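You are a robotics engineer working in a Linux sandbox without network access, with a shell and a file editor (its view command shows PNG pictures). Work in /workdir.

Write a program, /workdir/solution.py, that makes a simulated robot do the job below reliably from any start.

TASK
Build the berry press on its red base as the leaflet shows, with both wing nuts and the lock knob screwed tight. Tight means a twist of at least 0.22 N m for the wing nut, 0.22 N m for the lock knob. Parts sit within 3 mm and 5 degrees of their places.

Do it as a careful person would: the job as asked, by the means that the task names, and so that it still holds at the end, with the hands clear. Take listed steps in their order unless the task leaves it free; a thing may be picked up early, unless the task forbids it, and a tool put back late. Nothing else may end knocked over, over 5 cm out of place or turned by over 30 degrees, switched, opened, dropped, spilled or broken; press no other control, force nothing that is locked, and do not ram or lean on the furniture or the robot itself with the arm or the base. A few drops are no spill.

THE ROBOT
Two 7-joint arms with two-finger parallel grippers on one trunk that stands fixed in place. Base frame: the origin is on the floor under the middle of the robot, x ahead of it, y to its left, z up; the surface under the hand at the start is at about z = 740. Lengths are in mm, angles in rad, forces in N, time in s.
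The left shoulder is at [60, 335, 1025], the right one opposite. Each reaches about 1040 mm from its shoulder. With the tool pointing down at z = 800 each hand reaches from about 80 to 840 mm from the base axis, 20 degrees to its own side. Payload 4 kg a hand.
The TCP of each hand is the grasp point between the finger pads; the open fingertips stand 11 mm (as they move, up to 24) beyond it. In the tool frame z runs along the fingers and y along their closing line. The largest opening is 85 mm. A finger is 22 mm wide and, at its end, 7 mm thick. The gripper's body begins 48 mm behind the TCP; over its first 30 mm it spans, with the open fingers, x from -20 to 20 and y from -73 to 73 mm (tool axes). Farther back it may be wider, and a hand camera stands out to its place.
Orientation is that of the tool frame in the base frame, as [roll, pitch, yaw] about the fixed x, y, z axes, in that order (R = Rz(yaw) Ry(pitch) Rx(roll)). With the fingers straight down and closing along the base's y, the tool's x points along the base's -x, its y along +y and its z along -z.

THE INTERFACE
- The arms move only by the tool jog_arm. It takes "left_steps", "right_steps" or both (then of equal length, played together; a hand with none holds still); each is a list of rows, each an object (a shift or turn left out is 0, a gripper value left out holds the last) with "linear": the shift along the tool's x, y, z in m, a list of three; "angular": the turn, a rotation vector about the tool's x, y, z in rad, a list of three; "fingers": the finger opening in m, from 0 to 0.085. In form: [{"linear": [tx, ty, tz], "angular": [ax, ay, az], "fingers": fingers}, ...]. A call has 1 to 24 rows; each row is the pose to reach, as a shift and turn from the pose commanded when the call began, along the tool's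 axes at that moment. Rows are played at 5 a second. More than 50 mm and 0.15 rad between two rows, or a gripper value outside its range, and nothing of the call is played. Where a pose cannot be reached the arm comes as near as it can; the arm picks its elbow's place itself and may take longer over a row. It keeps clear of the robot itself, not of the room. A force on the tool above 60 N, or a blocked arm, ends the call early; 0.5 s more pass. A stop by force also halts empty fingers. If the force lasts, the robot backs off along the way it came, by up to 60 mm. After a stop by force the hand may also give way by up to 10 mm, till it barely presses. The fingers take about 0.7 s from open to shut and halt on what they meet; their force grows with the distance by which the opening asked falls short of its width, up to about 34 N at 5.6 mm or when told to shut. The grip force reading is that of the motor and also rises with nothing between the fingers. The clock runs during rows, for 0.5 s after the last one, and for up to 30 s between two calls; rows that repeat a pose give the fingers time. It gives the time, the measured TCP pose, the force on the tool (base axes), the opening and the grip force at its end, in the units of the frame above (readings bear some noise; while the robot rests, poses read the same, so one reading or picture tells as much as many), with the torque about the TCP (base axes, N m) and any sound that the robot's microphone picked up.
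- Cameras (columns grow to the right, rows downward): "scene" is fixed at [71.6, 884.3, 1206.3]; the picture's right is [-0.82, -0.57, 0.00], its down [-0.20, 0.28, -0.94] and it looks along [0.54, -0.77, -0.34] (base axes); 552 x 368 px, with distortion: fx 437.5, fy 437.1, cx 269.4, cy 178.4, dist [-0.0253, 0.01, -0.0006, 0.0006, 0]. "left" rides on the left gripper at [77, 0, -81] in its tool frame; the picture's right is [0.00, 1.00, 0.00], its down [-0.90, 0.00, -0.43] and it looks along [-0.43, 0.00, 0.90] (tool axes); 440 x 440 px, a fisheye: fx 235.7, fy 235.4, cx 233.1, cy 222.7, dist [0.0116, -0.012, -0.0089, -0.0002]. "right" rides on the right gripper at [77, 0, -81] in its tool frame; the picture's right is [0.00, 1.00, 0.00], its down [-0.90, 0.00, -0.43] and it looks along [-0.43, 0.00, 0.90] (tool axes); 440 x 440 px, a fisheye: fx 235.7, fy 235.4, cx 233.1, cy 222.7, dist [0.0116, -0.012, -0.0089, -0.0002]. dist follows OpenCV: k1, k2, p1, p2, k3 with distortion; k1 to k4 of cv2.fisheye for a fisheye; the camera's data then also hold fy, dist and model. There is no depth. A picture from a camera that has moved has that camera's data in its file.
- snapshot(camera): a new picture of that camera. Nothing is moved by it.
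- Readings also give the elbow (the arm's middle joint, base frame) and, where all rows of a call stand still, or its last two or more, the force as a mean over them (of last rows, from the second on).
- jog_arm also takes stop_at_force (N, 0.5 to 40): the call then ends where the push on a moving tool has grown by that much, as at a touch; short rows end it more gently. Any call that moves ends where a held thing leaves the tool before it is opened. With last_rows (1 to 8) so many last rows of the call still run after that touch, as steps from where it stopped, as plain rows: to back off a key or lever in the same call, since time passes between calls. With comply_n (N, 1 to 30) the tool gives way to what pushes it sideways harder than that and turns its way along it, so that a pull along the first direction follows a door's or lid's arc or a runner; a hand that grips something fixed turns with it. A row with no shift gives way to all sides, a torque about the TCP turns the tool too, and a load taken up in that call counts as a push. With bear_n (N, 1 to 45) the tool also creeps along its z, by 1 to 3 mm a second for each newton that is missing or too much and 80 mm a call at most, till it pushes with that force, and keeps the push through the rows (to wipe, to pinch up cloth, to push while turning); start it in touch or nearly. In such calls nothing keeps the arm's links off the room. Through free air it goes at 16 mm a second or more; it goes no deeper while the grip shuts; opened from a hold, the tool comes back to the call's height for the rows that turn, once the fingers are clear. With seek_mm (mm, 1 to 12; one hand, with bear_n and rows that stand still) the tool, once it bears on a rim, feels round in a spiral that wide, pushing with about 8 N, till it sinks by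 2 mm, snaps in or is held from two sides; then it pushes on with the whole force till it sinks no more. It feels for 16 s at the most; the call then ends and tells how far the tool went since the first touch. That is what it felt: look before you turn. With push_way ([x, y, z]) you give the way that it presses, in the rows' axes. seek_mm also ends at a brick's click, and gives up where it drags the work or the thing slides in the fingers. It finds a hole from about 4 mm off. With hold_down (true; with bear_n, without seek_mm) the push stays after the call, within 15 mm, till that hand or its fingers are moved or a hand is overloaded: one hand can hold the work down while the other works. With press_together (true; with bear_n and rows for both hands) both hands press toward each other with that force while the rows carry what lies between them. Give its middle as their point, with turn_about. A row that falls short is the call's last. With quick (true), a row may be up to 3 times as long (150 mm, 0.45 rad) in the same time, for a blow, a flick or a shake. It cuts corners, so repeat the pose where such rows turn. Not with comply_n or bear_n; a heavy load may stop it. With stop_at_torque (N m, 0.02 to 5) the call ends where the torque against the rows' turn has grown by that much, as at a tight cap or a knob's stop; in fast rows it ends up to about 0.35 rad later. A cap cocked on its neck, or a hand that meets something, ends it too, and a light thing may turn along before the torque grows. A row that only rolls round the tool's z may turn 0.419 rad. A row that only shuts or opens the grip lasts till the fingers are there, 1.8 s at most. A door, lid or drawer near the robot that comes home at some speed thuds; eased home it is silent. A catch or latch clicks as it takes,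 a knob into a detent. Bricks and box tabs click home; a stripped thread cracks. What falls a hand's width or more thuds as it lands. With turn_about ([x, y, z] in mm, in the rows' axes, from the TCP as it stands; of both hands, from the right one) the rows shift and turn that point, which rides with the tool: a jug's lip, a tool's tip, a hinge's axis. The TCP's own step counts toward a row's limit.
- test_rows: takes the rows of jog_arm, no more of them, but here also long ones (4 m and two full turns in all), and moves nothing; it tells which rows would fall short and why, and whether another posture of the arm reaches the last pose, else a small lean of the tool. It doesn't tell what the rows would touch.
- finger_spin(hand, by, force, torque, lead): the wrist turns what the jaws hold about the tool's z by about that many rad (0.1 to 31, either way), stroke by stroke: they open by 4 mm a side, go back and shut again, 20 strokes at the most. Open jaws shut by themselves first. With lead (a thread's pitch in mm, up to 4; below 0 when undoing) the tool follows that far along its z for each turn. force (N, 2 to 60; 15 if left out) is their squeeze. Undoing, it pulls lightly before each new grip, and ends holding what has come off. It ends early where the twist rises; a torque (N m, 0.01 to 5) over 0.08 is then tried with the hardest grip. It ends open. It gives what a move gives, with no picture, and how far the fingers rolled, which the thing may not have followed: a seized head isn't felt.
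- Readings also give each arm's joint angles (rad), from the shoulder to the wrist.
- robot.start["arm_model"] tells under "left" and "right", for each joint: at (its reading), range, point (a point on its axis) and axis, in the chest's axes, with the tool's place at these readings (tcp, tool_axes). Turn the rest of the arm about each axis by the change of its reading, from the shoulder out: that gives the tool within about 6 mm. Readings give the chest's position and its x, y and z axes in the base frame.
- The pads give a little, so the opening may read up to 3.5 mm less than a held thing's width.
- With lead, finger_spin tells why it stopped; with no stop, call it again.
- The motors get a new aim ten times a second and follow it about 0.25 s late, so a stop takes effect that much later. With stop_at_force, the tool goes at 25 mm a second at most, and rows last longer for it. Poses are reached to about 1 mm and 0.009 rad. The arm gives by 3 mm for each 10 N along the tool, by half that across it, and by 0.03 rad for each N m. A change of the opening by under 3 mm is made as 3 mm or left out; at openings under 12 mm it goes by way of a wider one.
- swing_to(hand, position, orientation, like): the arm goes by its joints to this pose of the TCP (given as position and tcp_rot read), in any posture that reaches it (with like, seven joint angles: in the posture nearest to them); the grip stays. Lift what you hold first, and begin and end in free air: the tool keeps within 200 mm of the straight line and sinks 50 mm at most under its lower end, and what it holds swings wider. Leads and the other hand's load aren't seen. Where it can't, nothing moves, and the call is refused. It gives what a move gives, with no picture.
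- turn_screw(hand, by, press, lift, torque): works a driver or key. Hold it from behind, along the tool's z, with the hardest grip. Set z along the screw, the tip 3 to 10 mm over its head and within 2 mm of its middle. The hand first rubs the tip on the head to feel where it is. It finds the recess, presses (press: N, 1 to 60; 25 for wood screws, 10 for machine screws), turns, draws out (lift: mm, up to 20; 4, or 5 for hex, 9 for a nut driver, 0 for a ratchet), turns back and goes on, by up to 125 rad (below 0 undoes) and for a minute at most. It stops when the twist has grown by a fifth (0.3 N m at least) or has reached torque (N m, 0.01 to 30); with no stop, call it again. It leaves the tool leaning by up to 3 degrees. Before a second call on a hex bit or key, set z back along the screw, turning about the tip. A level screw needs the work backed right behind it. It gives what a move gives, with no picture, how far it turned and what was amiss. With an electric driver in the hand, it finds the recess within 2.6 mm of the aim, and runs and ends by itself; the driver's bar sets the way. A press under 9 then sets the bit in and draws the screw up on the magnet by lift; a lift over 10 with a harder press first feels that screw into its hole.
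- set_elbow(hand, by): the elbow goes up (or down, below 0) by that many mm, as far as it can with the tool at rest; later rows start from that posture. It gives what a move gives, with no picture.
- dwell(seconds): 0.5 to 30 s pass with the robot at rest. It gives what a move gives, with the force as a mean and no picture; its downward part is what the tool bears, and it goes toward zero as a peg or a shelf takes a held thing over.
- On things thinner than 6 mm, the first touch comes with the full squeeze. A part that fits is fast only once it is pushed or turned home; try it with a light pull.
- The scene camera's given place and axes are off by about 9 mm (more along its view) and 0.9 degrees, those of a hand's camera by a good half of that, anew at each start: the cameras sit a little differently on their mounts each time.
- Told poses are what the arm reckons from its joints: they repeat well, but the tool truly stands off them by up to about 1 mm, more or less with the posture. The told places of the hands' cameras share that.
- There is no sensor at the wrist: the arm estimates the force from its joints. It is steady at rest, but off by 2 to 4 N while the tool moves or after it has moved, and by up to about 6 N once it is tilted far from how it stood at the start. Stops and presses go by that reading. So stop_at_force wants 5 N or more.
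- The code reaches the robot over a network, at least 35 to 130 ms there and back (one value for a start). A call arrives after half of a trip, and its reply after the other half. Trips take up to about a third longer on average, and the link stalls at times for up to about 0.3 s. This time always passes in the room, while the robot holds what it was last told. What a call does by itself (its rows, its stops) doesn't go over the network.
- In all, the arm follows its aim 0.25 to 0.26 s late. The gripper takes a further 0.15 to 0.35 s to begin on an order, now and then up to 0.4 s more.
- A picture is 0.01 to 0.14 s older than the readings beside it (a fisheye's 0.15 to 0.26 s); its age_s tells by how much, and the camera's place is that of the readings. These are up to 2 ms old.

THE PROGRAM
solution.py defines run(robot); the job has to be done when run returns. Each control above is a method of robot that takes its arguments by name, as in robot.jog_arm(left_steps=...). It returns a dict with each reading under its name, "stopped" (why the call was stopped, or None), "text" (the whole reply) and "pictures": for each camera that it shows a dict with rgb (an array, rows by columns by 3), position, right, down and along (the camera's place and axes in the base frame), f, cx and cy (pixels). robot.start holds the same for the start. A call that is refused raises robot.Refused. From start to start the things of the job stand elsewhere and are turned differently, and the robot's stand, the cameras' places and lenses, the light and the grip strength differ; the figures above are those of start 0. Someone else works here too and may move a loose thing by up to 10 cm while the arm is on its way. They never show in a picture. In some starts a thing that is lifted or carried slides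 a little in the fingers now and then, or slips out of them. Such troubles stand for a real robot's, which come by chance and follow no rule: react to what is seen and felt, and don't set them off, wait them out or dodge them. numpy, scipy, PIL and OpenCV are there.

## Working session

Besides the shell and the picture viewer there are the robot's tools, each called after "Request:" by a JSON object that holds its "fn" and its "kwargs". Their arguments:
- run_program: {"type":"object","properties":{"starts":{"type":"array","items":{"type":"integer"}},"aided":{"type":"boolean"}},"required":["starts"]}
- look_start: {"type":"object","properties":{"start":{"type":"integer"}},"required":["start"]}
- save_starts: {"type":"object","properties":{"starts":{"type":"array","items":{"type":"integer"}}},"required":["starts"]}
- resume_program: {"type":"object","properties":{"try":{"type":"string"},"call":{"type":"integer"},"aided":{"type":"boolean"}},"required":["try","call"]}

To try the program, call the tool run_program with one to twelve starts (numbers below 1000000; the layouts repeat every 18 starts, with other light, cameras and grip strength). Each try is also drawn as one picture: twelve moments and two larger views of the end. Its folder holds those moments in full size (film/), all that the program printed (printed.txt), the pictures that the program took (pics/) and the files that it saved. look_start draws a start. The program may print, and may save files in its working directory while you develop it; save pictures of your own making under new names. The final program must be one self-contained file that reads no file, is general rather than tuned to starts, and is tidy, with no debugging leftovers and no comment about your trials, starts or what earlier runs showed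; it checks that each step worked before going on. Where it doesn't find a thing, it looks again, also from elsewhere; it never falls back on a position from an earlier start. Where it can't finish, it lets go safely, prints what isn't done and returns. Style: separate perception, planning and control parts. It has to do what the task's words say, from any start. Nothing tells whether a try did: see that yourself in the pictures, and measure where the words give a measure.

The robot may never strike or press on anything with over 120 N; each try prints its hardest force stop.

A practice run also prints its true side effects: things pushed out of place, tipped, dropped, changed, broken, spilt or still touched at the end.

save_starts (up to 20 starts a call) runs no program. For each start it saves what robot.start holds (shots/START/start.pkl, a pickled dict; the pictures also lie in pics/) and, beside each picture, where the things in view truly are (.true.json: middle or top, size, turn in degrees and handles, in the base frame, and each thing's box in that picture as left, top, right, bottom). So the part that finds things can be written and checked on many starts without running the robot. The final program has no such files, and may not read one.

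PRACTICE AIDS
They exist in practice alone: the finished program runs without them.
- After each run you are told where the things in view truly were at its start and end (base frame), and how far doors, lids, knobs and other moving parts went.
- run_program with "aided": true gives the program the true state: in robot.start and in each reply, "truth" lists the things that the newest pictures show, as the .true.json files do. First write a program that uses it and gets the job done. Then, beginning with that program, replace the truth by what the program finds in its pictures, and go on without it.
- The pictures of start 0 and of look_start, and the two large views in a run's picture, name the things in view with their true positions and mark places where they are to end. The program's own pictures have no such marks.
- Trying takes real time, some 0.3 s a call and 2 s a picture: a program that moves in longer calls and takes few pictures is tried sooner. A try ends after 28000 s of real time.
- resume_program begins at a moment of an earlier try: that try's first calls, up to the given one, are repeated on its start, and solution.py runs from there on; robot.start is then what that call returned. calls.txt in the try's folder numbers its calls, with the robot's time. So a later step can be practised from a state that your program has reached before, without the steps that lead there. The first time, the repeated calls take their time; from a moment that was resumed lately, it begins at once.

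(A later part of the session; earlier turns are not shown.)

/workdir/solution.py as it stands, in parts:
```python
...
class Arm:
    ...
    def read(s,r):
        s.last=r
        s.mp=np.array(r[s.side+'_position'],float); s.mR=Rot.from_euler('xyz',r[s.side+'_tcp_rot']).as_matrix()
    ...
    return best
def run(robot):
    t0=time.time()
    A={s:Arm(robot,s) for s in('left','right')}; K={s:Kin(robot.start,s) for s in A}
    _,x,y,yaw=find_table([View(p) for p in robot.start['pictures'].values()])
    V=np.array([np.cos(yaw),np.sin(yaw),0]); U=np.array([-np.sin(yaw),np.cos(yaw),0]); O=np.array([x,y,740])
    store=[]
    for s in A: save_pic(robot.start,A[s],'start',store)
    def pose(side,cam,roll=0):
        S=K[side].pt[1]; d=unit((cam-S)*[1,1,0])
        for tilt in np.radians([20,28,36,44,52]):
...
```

Request:
{"fn": "run_program", "kwargs": {"starts": [0,1,6,10]}}

```text
start 0: the program ran to its end; ended at 88 s after 51 calls; force stops 0; side effects: none; picture: runs/004_start0/film.png
truly, at the start (base frame, mm): berry press base middle [619.0, 12.0, 849.0], turned -88.0 degrees; oak stave middle [621.0, 186.0, 746.0], turned 109.0 degrees; oak stave middle [579.0, 440.0, 746.0], turned 46.0 degrees; oak stave middle [458.0, 90.0, 746.0], turned -40.0 degrees; oak stave middle [780.0, 59.0, 746.0], turned 141.0 degrees; oak stave middle [660.0, 478.0, 797.0], turned -85.0 degrees; oak stave middle [728.0, 406.0, 751.0], turned -90.0 degrees; oak stave middle [823.0, 217.0, 746.0], turned 47.0 degrees; oak stave middle [888.0, 409.0, 746.0], turned -43.0 degrees; basket hoop middle [514.0, 274.0, 751.0], turned -76.0 degrees; sieve sleeve middle [767.0, -182.0, 802.0], turned 173.0 degrees; wooden plunger middle [833.0, -309.0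, 804.0], turned -80.0 degrees; press crossbar middle [516.0, -371.0, 789.0], turned 71.0 degrees; press handle middle [628.0, -238.0, 749.0], turned -82.0 degrees; wing nut middle [725.0, -383.0, 749.0], turned 160.0 degrees; wing nut middle [755.0, -456.0, 749.0], turned 52.0 degrees
truly, at the end (base frame, mm): berry press base middle [619.0, 12.0, 849.0], turned -88.0 degrees; oak stave middle [621.0, 186.0, 746.0], turned 109.0 degrees; oak stave middle [579.0, 440.0, 746.0], turned 46.0 degrees; oak stave middle [458.0, 90.0, 746.0], turned -40.0 degrees; oak stave middle [780.0, 59.0, 746.0], turned 141.0 degrees; oak stave middle [660.0, 478.0, 797.0], turned -85.0 degrees; oak stave middle [728.0, 406.0, 751.0], turned -90.0 degrees; oak stave middle [823.0, 217.0, 746.0], turned 47.0 degrees; oak stave middle [888.0, 409.0, 746.0], turned -43.0 degrees; basket hoop middle [514.0, 274.0, 751.0], turned -76.0 degrees; sieve sleeve middle [767.0, -182.0, 802.0], turned 173.0 degrees; wooden plunger middle [833.0, -309.0, 804.0], turned -80.0 degrees; press crossbar middle [516.0, -371.0, 789.0], turned 71.0 degrees; press handle middle [628.0, -238.0, 749.0], turned -82.0 degrees; wing nut middle [725.0, -383.0, 749.0], turned 160.0 degrees; wing nut middle [755.0, -456.0, 749.0], turned 52.0 degrees
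left s-190_450 [ 503.4  467.  1002.3] [-0.61  0.21 -0.36  1.85  0.12  0.75 -0.1 ] [-0.581, 0.208, -0.33, 1.852, 0.11, 0.745, -0.087] 13.5 14.0
left s-190_225 [ 500.1  261.9 1002.9] [-0.17  0.17 -0.37  1.9   0.1   0.74 -0.08] [-0.295, 0.182, -0.508, 1.897, 0.138, 0.74, -0.11] 16.3 17.5
left s-190_0 [ 504.    53.3 1002.7] [ 0.31  0.34 -0.33  1.67  0.17  0.8  -0.13] [0.106, 0.389, -0.625, 1.665, 0.351, 0.833, -0.286] 19.2 21.3
left s60_0 [ 751.1   45.1 1002.7] [ 0.31  0.91 -0.27  0.66  0.24  1.24 -0.08] [0.246, 0.932, -0.496, 0.656, 0.442, 1.265, -0.15] 22.5 25.1
left s60_225 [ 749.6  257.9 1002.5] [-0.02  0.74 -0.28  1.    0.23  1.08 -0.12] [-0.103, 0.766, -0.475, 0.991, 0.394, 1.107, -0.197] 25.3 28.8
left s60_450 [ 752.1  469.  1003.1] [-0.32  0.77 -0.28  0.93  0.23  1.11 -0.11] [-0.368, 0.791, -0.415, 0.925, 0.351, 1.129, -0.168] 28.2 32.1
left roll1.4 [ 610.8  327.4 1024. ] [-0.5   0.46 -0.71  1.52  0.35  0.93  1.29] [-0.63, 0.527, -0.946, 1.52, 0.515, 0.974, 1.161] 32.8 37.1
left roll-1.4 [ 587.7  176.8 1024.5] [ 0.35  0.36  0.05  1.55  0.04  0.89 -1.57] [0.328, 0.361, 0.03, 1.543, 0.049, 0.897, -1.574] 42.6 46.8
right s-190_-430 [ 493.7 -394.3 1002.4] [-0.48  0.15 -0.37  1.92  0.09  0.73 -0.07] [-0.457, 0.15, -0.349, 1.92, 0.091, 0.733, -0.07] 55.0 58.9
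right s-190_-225 [ 497.  -207.7 1002.4] [-0.04  0.19 -0.36  1.88  0.11  0.74 -0.09] [-0.161, 0.201, -0.508, 1.876, 0.164, 0.744, -0.14] 57.8 62.4
right s-190_0 [ 505.9    3.1 1002.9] [ 0.42  0.41 -0.32  1.56  0.19  0.84 -0.15] [0.243, 0.457, -0.593, 1.56, 0.375, 0.866, -0.293] 60.7 65.8
right s60_0 [765.2  14.1 997. ] [ 0.36  0.9  -0.28  0.74  0.26  1.03 -0.1 ] [0.307, 0.922, -0.442, 0.742, 0.421, 1.044, -0.161] 63.7 69.2
right s60_-225 [ 746.4 -204.7 1002.4] [ 0.05  0.75 -0.28  0.98  0.23  1.09 -0.12] [0.0, 0.768, -0.422, 0.974, 0.356, 1.105, -0.18] 67.3 73.4
right s60_-430 [ 744.3 -397.  1002. ] [-0.23  0.72 -0.28  1.03  0.23  1.07 -0.12] [-0.276, 0.735, -0.384, 1.03, 0.312, 1.073, -0.164] 70.2 77.4
right roll1.4 [ 576.1 -119.3 1024.2] [ 0.45  0.38  0.05  1.52  0.04  0.9  -1.57] [0.382, 0.38, -0.051, 1.517, 0.098, 0.904, -1.616] 74.5 82.4
right roll-1.4 [ 614.3 -265.4 1024.3] [-0.38  0.47 -0.71  1.5   0.36  0.94  1.28] [-0.379, 0.473, -0.709, 1.499, 0.356, 0.941, 1.274] 85.6 92.9

start 1: the program ran to its end; ended at 95 s after 51 calls; force stops 0; side effects: none; picture: runs/004_start1/film.png
truly, at the start (base frame, mm): berry press base middle [628.0, 1.0, 849.0], turned 0.0 degrees; oak stave middle [430.0, 110.0, 746.0], turned -19.0 degrees; oak stave middle [592.0, 162.0, 746.0], turned 98.0 degrees; oak stave middle [466.0, 455.0, 746.0], turned -45.0 degrees; oak stave middle [558.0, 229.0, 769.0], turned 179.0 degrees; oak stave middle [785.0, 186.0, 746.0], turned 125.0 degrees; oak stave middle [775.0, 441.0, 746.0], turned -149.0 degrees; oak stave middle [623.0, 539.0, 746.0], turned 49.0 degrees; oak stave middle [593.0, 418.0, 746.0], turned 85.0 degrees; basket hoop middle [527.0, 283.0, 751.0], turned -91.0 degrees; sieve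 sleeve middle [751.0, -161.0, 802.0], turned 92.0 degrees; wooden plunger middle [839.0, -323.0, 804.0], turned 46.0 degrees; press crossbar middle [470.0, -217.0, 797.0], turned -89.0 degrees; press handle middle [604.0, -235.0, 749.0], turned -62.0 degrees; wing nut middle [727.0, -352.0, 749.0], turned -25.0 degrees; wing nut middle [589.0, -379.0, 749.0], turned 122.0 degrees
truly, at the end (base frame, mm): berry press base middle [628.0, 1.0, 849.0], turned 0.0 degrees; oak stave middle [430.0, 110.0, 746.0], turned -19.0 degrees; oak stave middle [592.0, 162.0, 746.0], turned 98.0 degrees; oak stave middle [466.0, 455.0, 746.0], turned -45.0 degrees; oak stave middle [558.0, 229.0, 769.0], turned 179.0 degrees; oak stave middle [785.0, 186.0, 746.0], turned 125.0 degrees; oak stave middle [775.0, 441.0, 746.0], turned -149.0 degrees; oak stave middle [623.0, 539.0, 746.0], turned 49.0 degrees; oak stave middle [593.0, 418.0, 746.0], turned 85.0 degrees; basket hoop middle [527.0, 283.0, 751.0], turned -91.0 degrees; sieve sleeve middle [751.0, -161.0, 802.0], turned 92.0 degrees; wooden plunger middle [839.0, -323.0, 804.0], turned 46.0 degrees; press crossbar middle [470.0, -217.0, 797.0], turned -89.0 degrees; press handle middle [604.0, -235.0, 749.0], turned -62.0 degrees; wing nut middle [727.0, -352.0, 749.0], turned -25.0 degrees; wing nut middle [589.0, -379.0, 749.0], turned 122.0 degrees
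left s-190_450 [ 514.8  454.4 1002.4] [-0.57  0.23 -0.36  1.83  0.13  0.75 -0.1 ] [-0.557, 0.227, -0.347, 1.829, 0.127, 0.754, -0.101] 14.0 15.0
left s-190_225 [ 509.6  248.8 1002.7] [-0.14  0.2  -0.36  1.87  0.11  0.74 -0.09] [-0.257, 0.208, -0.511, 1.869, 0.171, 0.744, -0.143] 16.9 18.6
left s-190_0 [ 512.7   40.  1002.3] [ 0.33  0.37 -0.32  1.63  0.18  0.82 -0.14] [0.129, 0.421, -0.623, 1.623, 0.363, 0.843, -0.288] 20.6 23.1
left s60_0 [772.3  23.8 997.2] [ 0.31  0.87 -0.27  0.8   0.26  1.   -0.11] [0.237, 0.902, -0.489, 0.798, 0.473, 1.03, -0.199] 24.5 27.5
left s60_225 [ 759.9  240.7 1002.4] [ 0.    0.77 -0.28  0.93  0.23  1.11 -0.11] [-0.065, 0.798, -0.473, 0.932, 0.407, 1.131, -0.197] 28.2 31.6
left s60_450 [ 763.9  452.4 1002.4] [-0.29  0.8  -0.28  0.88  0.24  1.14 -0.1 ] [-0.326, 0.813, -0.391, 0.874, 0.332, 1.152, -0.148] 31.2 35.5
left roll1.4 [ 623.   311.8 1025. ] [-0.46  0.48 -0.71  1.48  0.36  0.95  1.28] [-0.574, 0.553, -0.935, 1.478, 0.536, 0.995, 1.147] 36.5 41.4
left roll-1.4 [ 596.2  162.2 1024.2] [ 0.37  0.38  0.06  1.51  0.04  0.9  -1.56] [0.358, 0.387, 0.042, 1.504, 0.042, 0.906, -1.566] 46.4 51.5
right s-190_-430 [ 498.3 -407.4 1002.9] [-0.5   0.17 -0.37  1.9   0.1   0.74 -0.08] [-0.48, 0.162, -0.34, 1.908, 0.084, 0.73, -0.061] 59.8 65.1
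right s-190_-225 [ 502.6 -220.4 1002.3] [-0.07  0.19 -0.36  1.87  0.11  0.74 -0.09] [-0.18, 0.208, -0.496, 1.866, 0.161, 0.75, -0.138] 62.7 68.7
right s-190_0 [ 514.1  -11.2 1002.7] [ 0.39  0.41 -0.32  1.57  0.19  0.84 -0.14] [0.218, 0.454, -0.579, 1.559, 0.358, 0.873, -0.278] 66.4 73.2
right s60_0 [772.8  -1.8 998.2] [ 0.34  0.9  -0.28  0.74  0.26  1.03 -0.1 ] [0.284, 0.925, -0.454, 0.737, 0.436, 1.052, -0.168] 70.4 77.9
right s60_-225 [ 751.4 -220.  1001.8] [ 0.03  0.76 -0.28  0.96  0.23  1.1  -0.11] [-0.028, 0.78, -0.436, 0.955, 0.361, 1.119, -0.175] 74.1 82.0
right s60_-430 [ 747.9 -412.6 1002.3] [-0.25  0.74 -0.28  1.    0.23  1.08 -0.12] [-0.295, 0.75, -0.391, 1.0, 0.321, 1.089, -0.168] 77.0 85.8
right roll1.4 [ 584.1 -133.8 1024.1] [ 0.42  0.38  0.06  1.51  0.04  0.9  -1.56] [0.346, 0.382, -0.054, 1.517, 0.091, 0.897, -1.602] 81.3 90.7
right roll-1.4 [ 618.2 -280.5 1024.9] [-0.4   0.48 -0.71  1.49  0.36  0.94  1.28] [-0.405, 0.476, -0.71, 1.492, 0.361, 0.941, 1.271] 92.5 101.5

start 6: the program ran to its end; ended at 88 s after 51 calls; force stops 0; side effects: none; picture: runs/004_start6/film.png
truly, at the start (base frame, mm): berry press base middle [664.0, -64.0, 849.0], turned 15.0 degrees; oak stave middle [851.0, 290.0, 746.0], turned -44.0 degrees; oak stave middle [554.0, 164.0, 763.0], turned 6.0 degrees; oak stave middle [718.0, 372.0, 746.0], turned 138.0 degrees; oak stave middle [623.0, 320.0, 797.0], turned -93.0 degrees; oak stave middle [542.0, 457.0, 746.0], turned 56.0 degrees; oak stave middle [830.0, 160.0, 746.0], turned -80.0 degrees; oak stave middle [756.0, 341.0, 754.0], turned -44.0 degrees; oak stave middle [813.0, 179.0, 758.0], turned 95.0 degrees; basket hoop middle [521.0, 159.0, 751.0], turned -94.0 degrees; sieve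 sleeve middle [721.0, -288.0, 802.0], turned -167.0 degrees; wooden plunger middle [778.0, -413.0, 804.0], turned -163.0 degrees; press crossbar middle [459.0, -246.0, 793.0], turned -99.0 degrees; press handle middle [592.0, -300.0, 749.0], turned 108.0 degrees; wing nut middle [540.0, -493.0, 749.0], turned -14.0 degrees; wing nut middle [726.0, -500.0, 749.0], turned -1.0 degrees
truly, at the end (base frame, mm): berry press base middle [664.0, -64.0, 849.0], turned 15.0 degrees; oak stave middle [851.0, 290.0, 746.0], turned -44.0 degrees; oak stave middle [554.0, 164.0, 763.0], turned 6.0 degrees; oak stave middle [718.0, 372.0, 746.0], turned 138.0 degrees; oak stave middle [623.0, 320.0, 797.0], turned -93.0 degrees; oak stave middle [542.0, 457.0, 746.0], turned 56.0 degrees; oak stave middle [830.0, 160.0, 746.0], turned -80.0 degrees; oak stave middle [756.0, 341.0, 754.0], turned -44.0 degrees; oak stave middle [813.0, 179.0, 758.0], turned 95.0 degrees; basket hoop middle [521.0, 159.0, 751.0], turned -94.0 degrees; sieve sleeve middle [721.0, -288.0, 802.0], turned -167.0 degrees; wooden plunger middle [778.0, -413.0, 804.0], turned -163.0 degrees; press crossbar middle [459.0, -246.0, 793.0], turned -99.0 degrees; press handle middle [592.0, -300.0, 749.0], turned 108.0 degrees; wing nut middle [540.0, -493.0, 749.0], turned -14.0 degrees; wing nut middle [726.0, -500.0, 749.0], turned -1.0 degrees
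left s-190_450 [ 469.9  358.1 1002.3] [-0.44  0.09 -0.38  1.99  0.05  0.72 -0.03] [-0.363, 0.08, -0.304, 1.997, 0.03, 0.716, -0.012] 12.0 12.9
left s-190_225 [ 478.5  154.1 1002.8] [ 0.08  0.19 -0.36  1.88  0.11  0.74 -0.09] [-0.084, 0.211, -0.565, 1.871, 0.187, 0.75, -0.154] 15.5 17.1
left s-190_0 [ 492.4  -58.4 1002.6] [ 0.53  0.47 -0.31  1.48  0.2   0.87 -0.14] [0.361, 0.513, -0.579, 1.471, 0.386, 0.904, -0.284] 18.3 20.8
left s60_0 [749.3 -66.3 997.7] [ 0.44  0.94 -0.27  0.66  0.26  1.07 -0.09] [0.387, 0.965, -0.468, 0.654, 0.449, 1.094, -0.15] 21.5 25.4
left s60_225 [ 727.2  153.4 1002.7] [ 0.13  0.73 -0.28  1.02  0.23  1.07 -0.12] [0.054, 0.754, -0.457, 1.012, 0.377, 1.093, -0.195] 25.0 29.7
left s60_450 [ 720.   364.4 1002.1] [-0.21  0.65 -0.29  1.16  0.22  1.01 -0.13] [-0.264, 0.672, -0.414, 1.154, 0.325, 1.023, -0.194] 28.0 32.9
left roll1.4 [ 602.4  200.6 1024.5] [-0.27  0.47 -0.71  1.5   0.36  0.94  1.28] [-0.38, 0.541, -0.939, 1.497, 0.532, 0.988, 1.143] 32.5 37.8
left roll-1.4 [ 546.9   60.9 1024.2] [ 0.57  0.37  0.05  1.53  0.04  0.9  -1.56] [0.555, 0.375, 0.031, 1.522, 0.054, 0.901, -1.58] 43.0 47.9
right s-190_-430 [ 495.8 -502.3 1002.5] [-0.68  0.22 -0.36  1.84  0.12  0.75 -0.1 ] [-0.665, 0.222, -0.344, 1.834, 0.12, 0.754, -0.096] 55.3 59.8
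right s-190_-225 [ 487.5 -316.8 1002.8] [-0.31  0.13 -0.38  1.95  0.08  0.73 -0.06] [-0.435, 0.138, -0.51, 1.944, 0.105, 0.73, -0.079] 58.9 63.8
right s-190_0 [ 486.8 -110.6 1002.2] [ 0.19  0.25 -0.35  1.8   0.14  0.76 -0.12] [-0.031, 0.283, -0.635, 1.803, 0.278, 0.77, -0.239] 61.6 67.1
right s60_0 [ 734.4  -98.  1002.3] [ 0.22  0.79 -0.28  0.89  0.24  1.13 -0.11] [0.143, 0.82, -0.478, 0.887, 0.407, 1.152, -0.188] 64.8 70.8
right s60_-225 [ 738.  -309.5 1002.7] [-0.11  0.7  -0.29  1.08  0.23  1.04 -0.12] [-0.183, 0.721, -0.452, 1.073, 0.367, 1.065, -0.201] 67.8 74.7
right s60_-430 [ 743.9 -502.5 1002.7] [-0.37  0.77 -0.28  0.93  0.23  1.11 -0.11] [-0.412, 0.789, -0.398, 0.925, 0.333, 1.129, -0.159] 70.8 78.0
right roll1.4 [ 584.4 -237.4 1024.4] [ 0.24  0.32  0.05  1.6   0.05  0.87 -1.58] [0.066, 0.333, -0.19, 1.593, 0.168, 0.887, -1.676] 74.5 82.3
right roll-1.4 [ 590.7 -388.1 1024.5] [-0.65  0.42 -0.73  1.58  0.32  0.91  1.3 ] [-0.651, 0.415, -0.724, 1.581, 0.318, 0.904, 1.307] 85.8 93.1

start 10: the program ran to its end; ended at 66 s after 39 calls; force stops 0; side effects: none; picture: runs/004_start10/film.png
truly, at the start (base frame, mm): berry press base middle [429.0, -514.0, 849.0], turned -43.0 degrees; oak stave middle [880.0, -241.0, 797.0], turned 127.0 degrees; oak stave middle [774.0, -272.0, 751.0], turned -70.0 degrees; oak stave middle [680.0, -91.0, 746.0], turned -29.0 degrees; oak stave middle [798.0, -506.0, 746.0], turned 103.0 degrees; oak stave middle [604.0, -348.0, 746.0], turned -96.0 degrees; oak stave middle [466.0, -332.0, 746.0], turned -29.0 degrees; oak stave middle [646.0, -563.0, 746.0], turned 93.0 degrees; oak stave middle [907.0, -383.0, 746.0], turned -127.0 degrees; basket hoop middle [577.0, -253.0, 751.0], turned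 57.0 degrees; sieve sleeve middle [365.0, -716.0, 802.0], turned -157.0 degrees; wooden plunger middle [383.0, -903.0, 804.0], turned -144.0 degrees; press crossbar middle [125.0, -777.0, 755.0], turned -153.0 degrees; press handle middle [562.0, -673.0, 749.0], turned -171.0 degrees; wing nut middle [465.0, -810.0, 749.0], turned -63.0 degrees; wing nut middle [193.0, -893.0, 749.0], turned 169.0 degrees
truly, at the end (base frame, mm): berry press base middle [429.0, -514.0, 849.0], turned -43.0 degrees; oak stave middle [880.0, -241.0, 797.0], turned 127.0 degrees; oak stave middle [774.0, -272.0, 751.0], turned -70.0 degrees; oak stave middle [680.0, -91.0, 746.0], turned -29.0 degrees; oak stave middle [798.0, -506.0, 746.0], turned 103.0 degrees; oak stave middle [604.0, -348.0, 746.0], turned -96.0 degrees; oak stave middle [466.0, -332.0, 746.0], turned -29.0 degrees; oak stave middle [646.0, -563.0, 746.0], turned 93.0 degrees; oak stave middle [907.0, -383.0, 746.0], turned -127.0 degrees; basket hoop middle [577.0, -253.0, 751.0], turned 57.0 degrees; sieve sleeve middle [365.0, -716.0, 802.0], turned -157.0 degrees; wooden plunger middle [383.0, -903.0, 804.0], turned -144.0 degrees; press crossbar middle [125.0, -777.0, 755.0], turned -153.0 degrees; press handle middle [562.0, -673.0, 749.0], turned -171.0 degrees; wing nut middle [465.0, -810.0, 749.0], turned -63.0 degrees; wing nut middle [193.0, -893.0, 749.0], turned 169.0 degrees
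right s-190_-430 [ 118.9 -745.4 1002.6] [-1.78  0.11 -0.38  1.97  0.07  0.72 -0.05] [-1.667, 0.101, -0.248, 1.97, 0.031, 0.726, -0.023] 16.5 17.0
right s-190_-225 [ 244.6 -607.7 1002.5] [-1.42 -0.11 -0.38  2.17 -0.1   0.73  0.13] [-1.559, -0.122, -0.489, 2.173, -0.138, 0.731, 0.182] 19.6 20.6
right s-190_0 [ 388.1 -468.8 1002.5] [-0.82 -0.05 -0.39  2.12 -0.06  0.72  0.08] [-1.246, -0.061, -0.778, 2.117, -0.101, 0.719, 0.138] 22.8 24.5
right s-190_225 [ 544.1 -326.8 1002.4] [-0.28  0.26 -0.35  1.79  0.14  0.76 -0.11] [-0.682, 0.365, -0.915, 1.78, 0.463, 0.822, -0.398] 25.8 28.0
right s-190_450 [ 704.3 -177.8 1002.5] [ 0.08  0.66 -0.29  1.15  0.22  1.01 -0.13] [-0.145, 0.764, -0.808, 1.138, 0.653, 1.112, -0.374] 28.8 31.8
right s60_450 [ 910.  -343.9  994. ] [-0.09  1.02 -0.27  0.59  0.28  0.93 -0.09] [-0.183, 1.072, -0.703, 0.579, 0.737, 0.99, -0.223] 32.4 35.3
right s60_225 [ 721.8 -493.1 1001.8] [-0.38  0.71 -0.28  1.06  0.23  1.05 -0.12] [-0.562, 0.791, -0.731, 1.047, 0.604, 1.131, -0.323] 35.6 39.2
right s60_0 [ 569.2 -639.1 1002.6] [-0.74  0.5  -0.3   1.43  0.2   0.89 -0.14] [-0.974, 0.583, -0.719, 1.414, 0.515, 0.96, -0.367] 39.4 43.5
right s60_-225 [ 421.  -785.6 1002.4] [-1.11  0.47 -0.31  1.48  0.2   0.87 -0.14] [-1.316, 0.532, -0.661, 1.471, 0.452, 0.918, -0.333] 43.1 47.5
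right s60_-430 [ 287.7 -923.7 1002.4] [-1.37  0.59 -0.29  1.26  0.22  0.96 -0.14] [-1.508, 0.635, -0.557, 1.26, 0.422, 0.995, -0.276] 46.3 52.1
right roll1.4 [ 502.7 -451.4 1024.2] [-0.22  0.16  0.    1.82  0.09  0.82 -1.65] [-0.756, 0.209, -0.637, 1.808, 0.293, 0.841, -1.829] 51.5 57.7
right roll-1.4 [ 441.  -589.7 1024. ] [-1.29  0.24 -0.78  1.8   0.17  0.83  1.44] [-1.288, 0.243, -0.775, 1.796, 0.164, 0.827, 1.44] 63.2 68.9
```

```bash
cd /workdir; ls runs; cat runs/*_start6/printed.txt
```

```text
002_start0
003_start0
004_start0
004_start1
004_start10
004_start6
left s-190_450 [ 469.9  358.1 1002.3] [-0.44  0.09 -0.38  1.99  0.05  0.72 -0.03] [-0.363, 0.08, -0.304, 1.997, 0.03, 0.716, -0.012] 12.0 12.9
left s-190_225 [ 478.5  154.1 1002.8] [ 0.08  0.19 -0.36  1.88  0.11  0.74 -0.09] [-0.084, 0.211, -0.565, 1.871, 0.187, 0.75, -0.154] 15.5 17.1
left s-190_0 [ 492.4  -58.4 1002.6] [ 0.53  0.47 -0.31  1.48  0.2   0.87 -0.14] [0.361, 0.513, -0.579, 1.471, 0.386, 0.904, -0.284] 18.3 20.8
left s60_0 [749.3 -66.3 997.7] [ 0.44  0.94 -0.27  0.66  0.26  1.07 -0.09] [0.387, 0.965, -0.468, 0.654, 0.449, 1.094, -0.15] 21.5 25.4
left s60_225 [ 727.2  153.4 1002.7] [ 0.13  0.73 -0.28  1.02  0.23  1.07 -0.12] [0.054, 0.754, -0.457, 1.012, 0.377, 1.093, -0.195] 25.0 29.7
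left s60_450 [ 720.   364.4 1002.1] [-0.21  0.65 -0.29  1.16  0.22  1.01 -0.13] [-0.264, 0.672, -0.414, 1.154, 0.325, 1.023, -0.194] 28.0 32.9
left roll1.4 [ 602.4  200.6 1024.5] [-0.27  0.47 -0.71  1.5   0.36  0.94  1.28] [-0.38, 0.541, -0.939, 1.497, 0.532, 0.988, 1.143] 32.5 37.8
left roll-1.4 [ 546.9   60.9 1024.2] [ 0.57  0.37  0.05  1.53  0.04  0.9  -1.56] [0.555, 0.375, 0.031, 1.522, 0.054, 0.901, -1.58] 43.0 47.9
right s-190_-430 [ 495.8 -502.3 1002.5] [-0.68  0.22 -0.36  1.84  0.12  0.75 -0.1 ] [-0.665, 0.222, -0.344, 1.834, 0.12, 0.754, -0.096] 55.3 59.8
right s-190_-225 [ 487.5 -316.8 1002.8] [-0.31  0.13 -0.38  1.95  0.08  0.73 -0.06] [-0.435, 0.138, -0.51, 1.944, 0.105, 0.73, -0.079] 58.9 63.8
right s-190_0 [ 486.8 -110.6 1002.2] [ 0.19  0.25 -0.35  1.8   0.14  0.76 -0.12] [-0.031, 0.283, -0.635, 1.803, 0.278, 0.77, -0.239] 61.6 67.1
right s60_0 [ 734.4  -98.  1002.3] [ 0.22  0.79 -0.28  0.89  0.24  1.13 -0.11] [0.143, 0.82, -0.478, 0.887, 0.407, 1.152, -0.188] 64.8 70.8
right s60_-225 [ 738.  -309.5 1002.7] [-0.11  0.7  -0.29  1.08  0.23  1.04 -0.12] [-0.183, 0.721, -0.452, 1.073, 0.367, 1.065, -0.201] 67.8 74.7
right s60_-430 [ 743.9 -502.5 1002.7] [-0.37  0.77 -0.28  0.93  0.23  1.11 -0.11] [-0.412, 0.789, -0.398, 0.925, 0.333, 1.129, -0.159] 70.8 78.0
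right roll1.4 [ 584.4 -237.4 1024.4] [ 0.24  0.32  0.05  1.6   0.05  0.87 -1.58] [0.066, 0.333, -0.19, 1.593, 0.168, 0.887, -1.676] 74.5 82.3
right roll-1.4 [ 590.7 -388.1 1024.5] [-0.65  0.42 -0.73  1.58  0.32  0.91  1.3 ] [-0.651, 0.415, -0.724, 1.581, 0.318, 0.904, 1.307] 85.8 93.1
```

```bash
cd /workdir; python3 - <<'E'
s=open('solution.py').read()
s=s.replace("def run(robot):\n    t0=time.time()","_log=None\ndef print(*a):\n    global _log\n    if _log is None: _log=open('log.txt','w')\n    _log.write(' '.join(map(str,a))+'\\n'); _log.flush()\ndef run(robot):\n    t0=time.time()")
open('solution.py','w').write(s)
E
cp solution.py dev/collect.py
```

```text
(no output)
```

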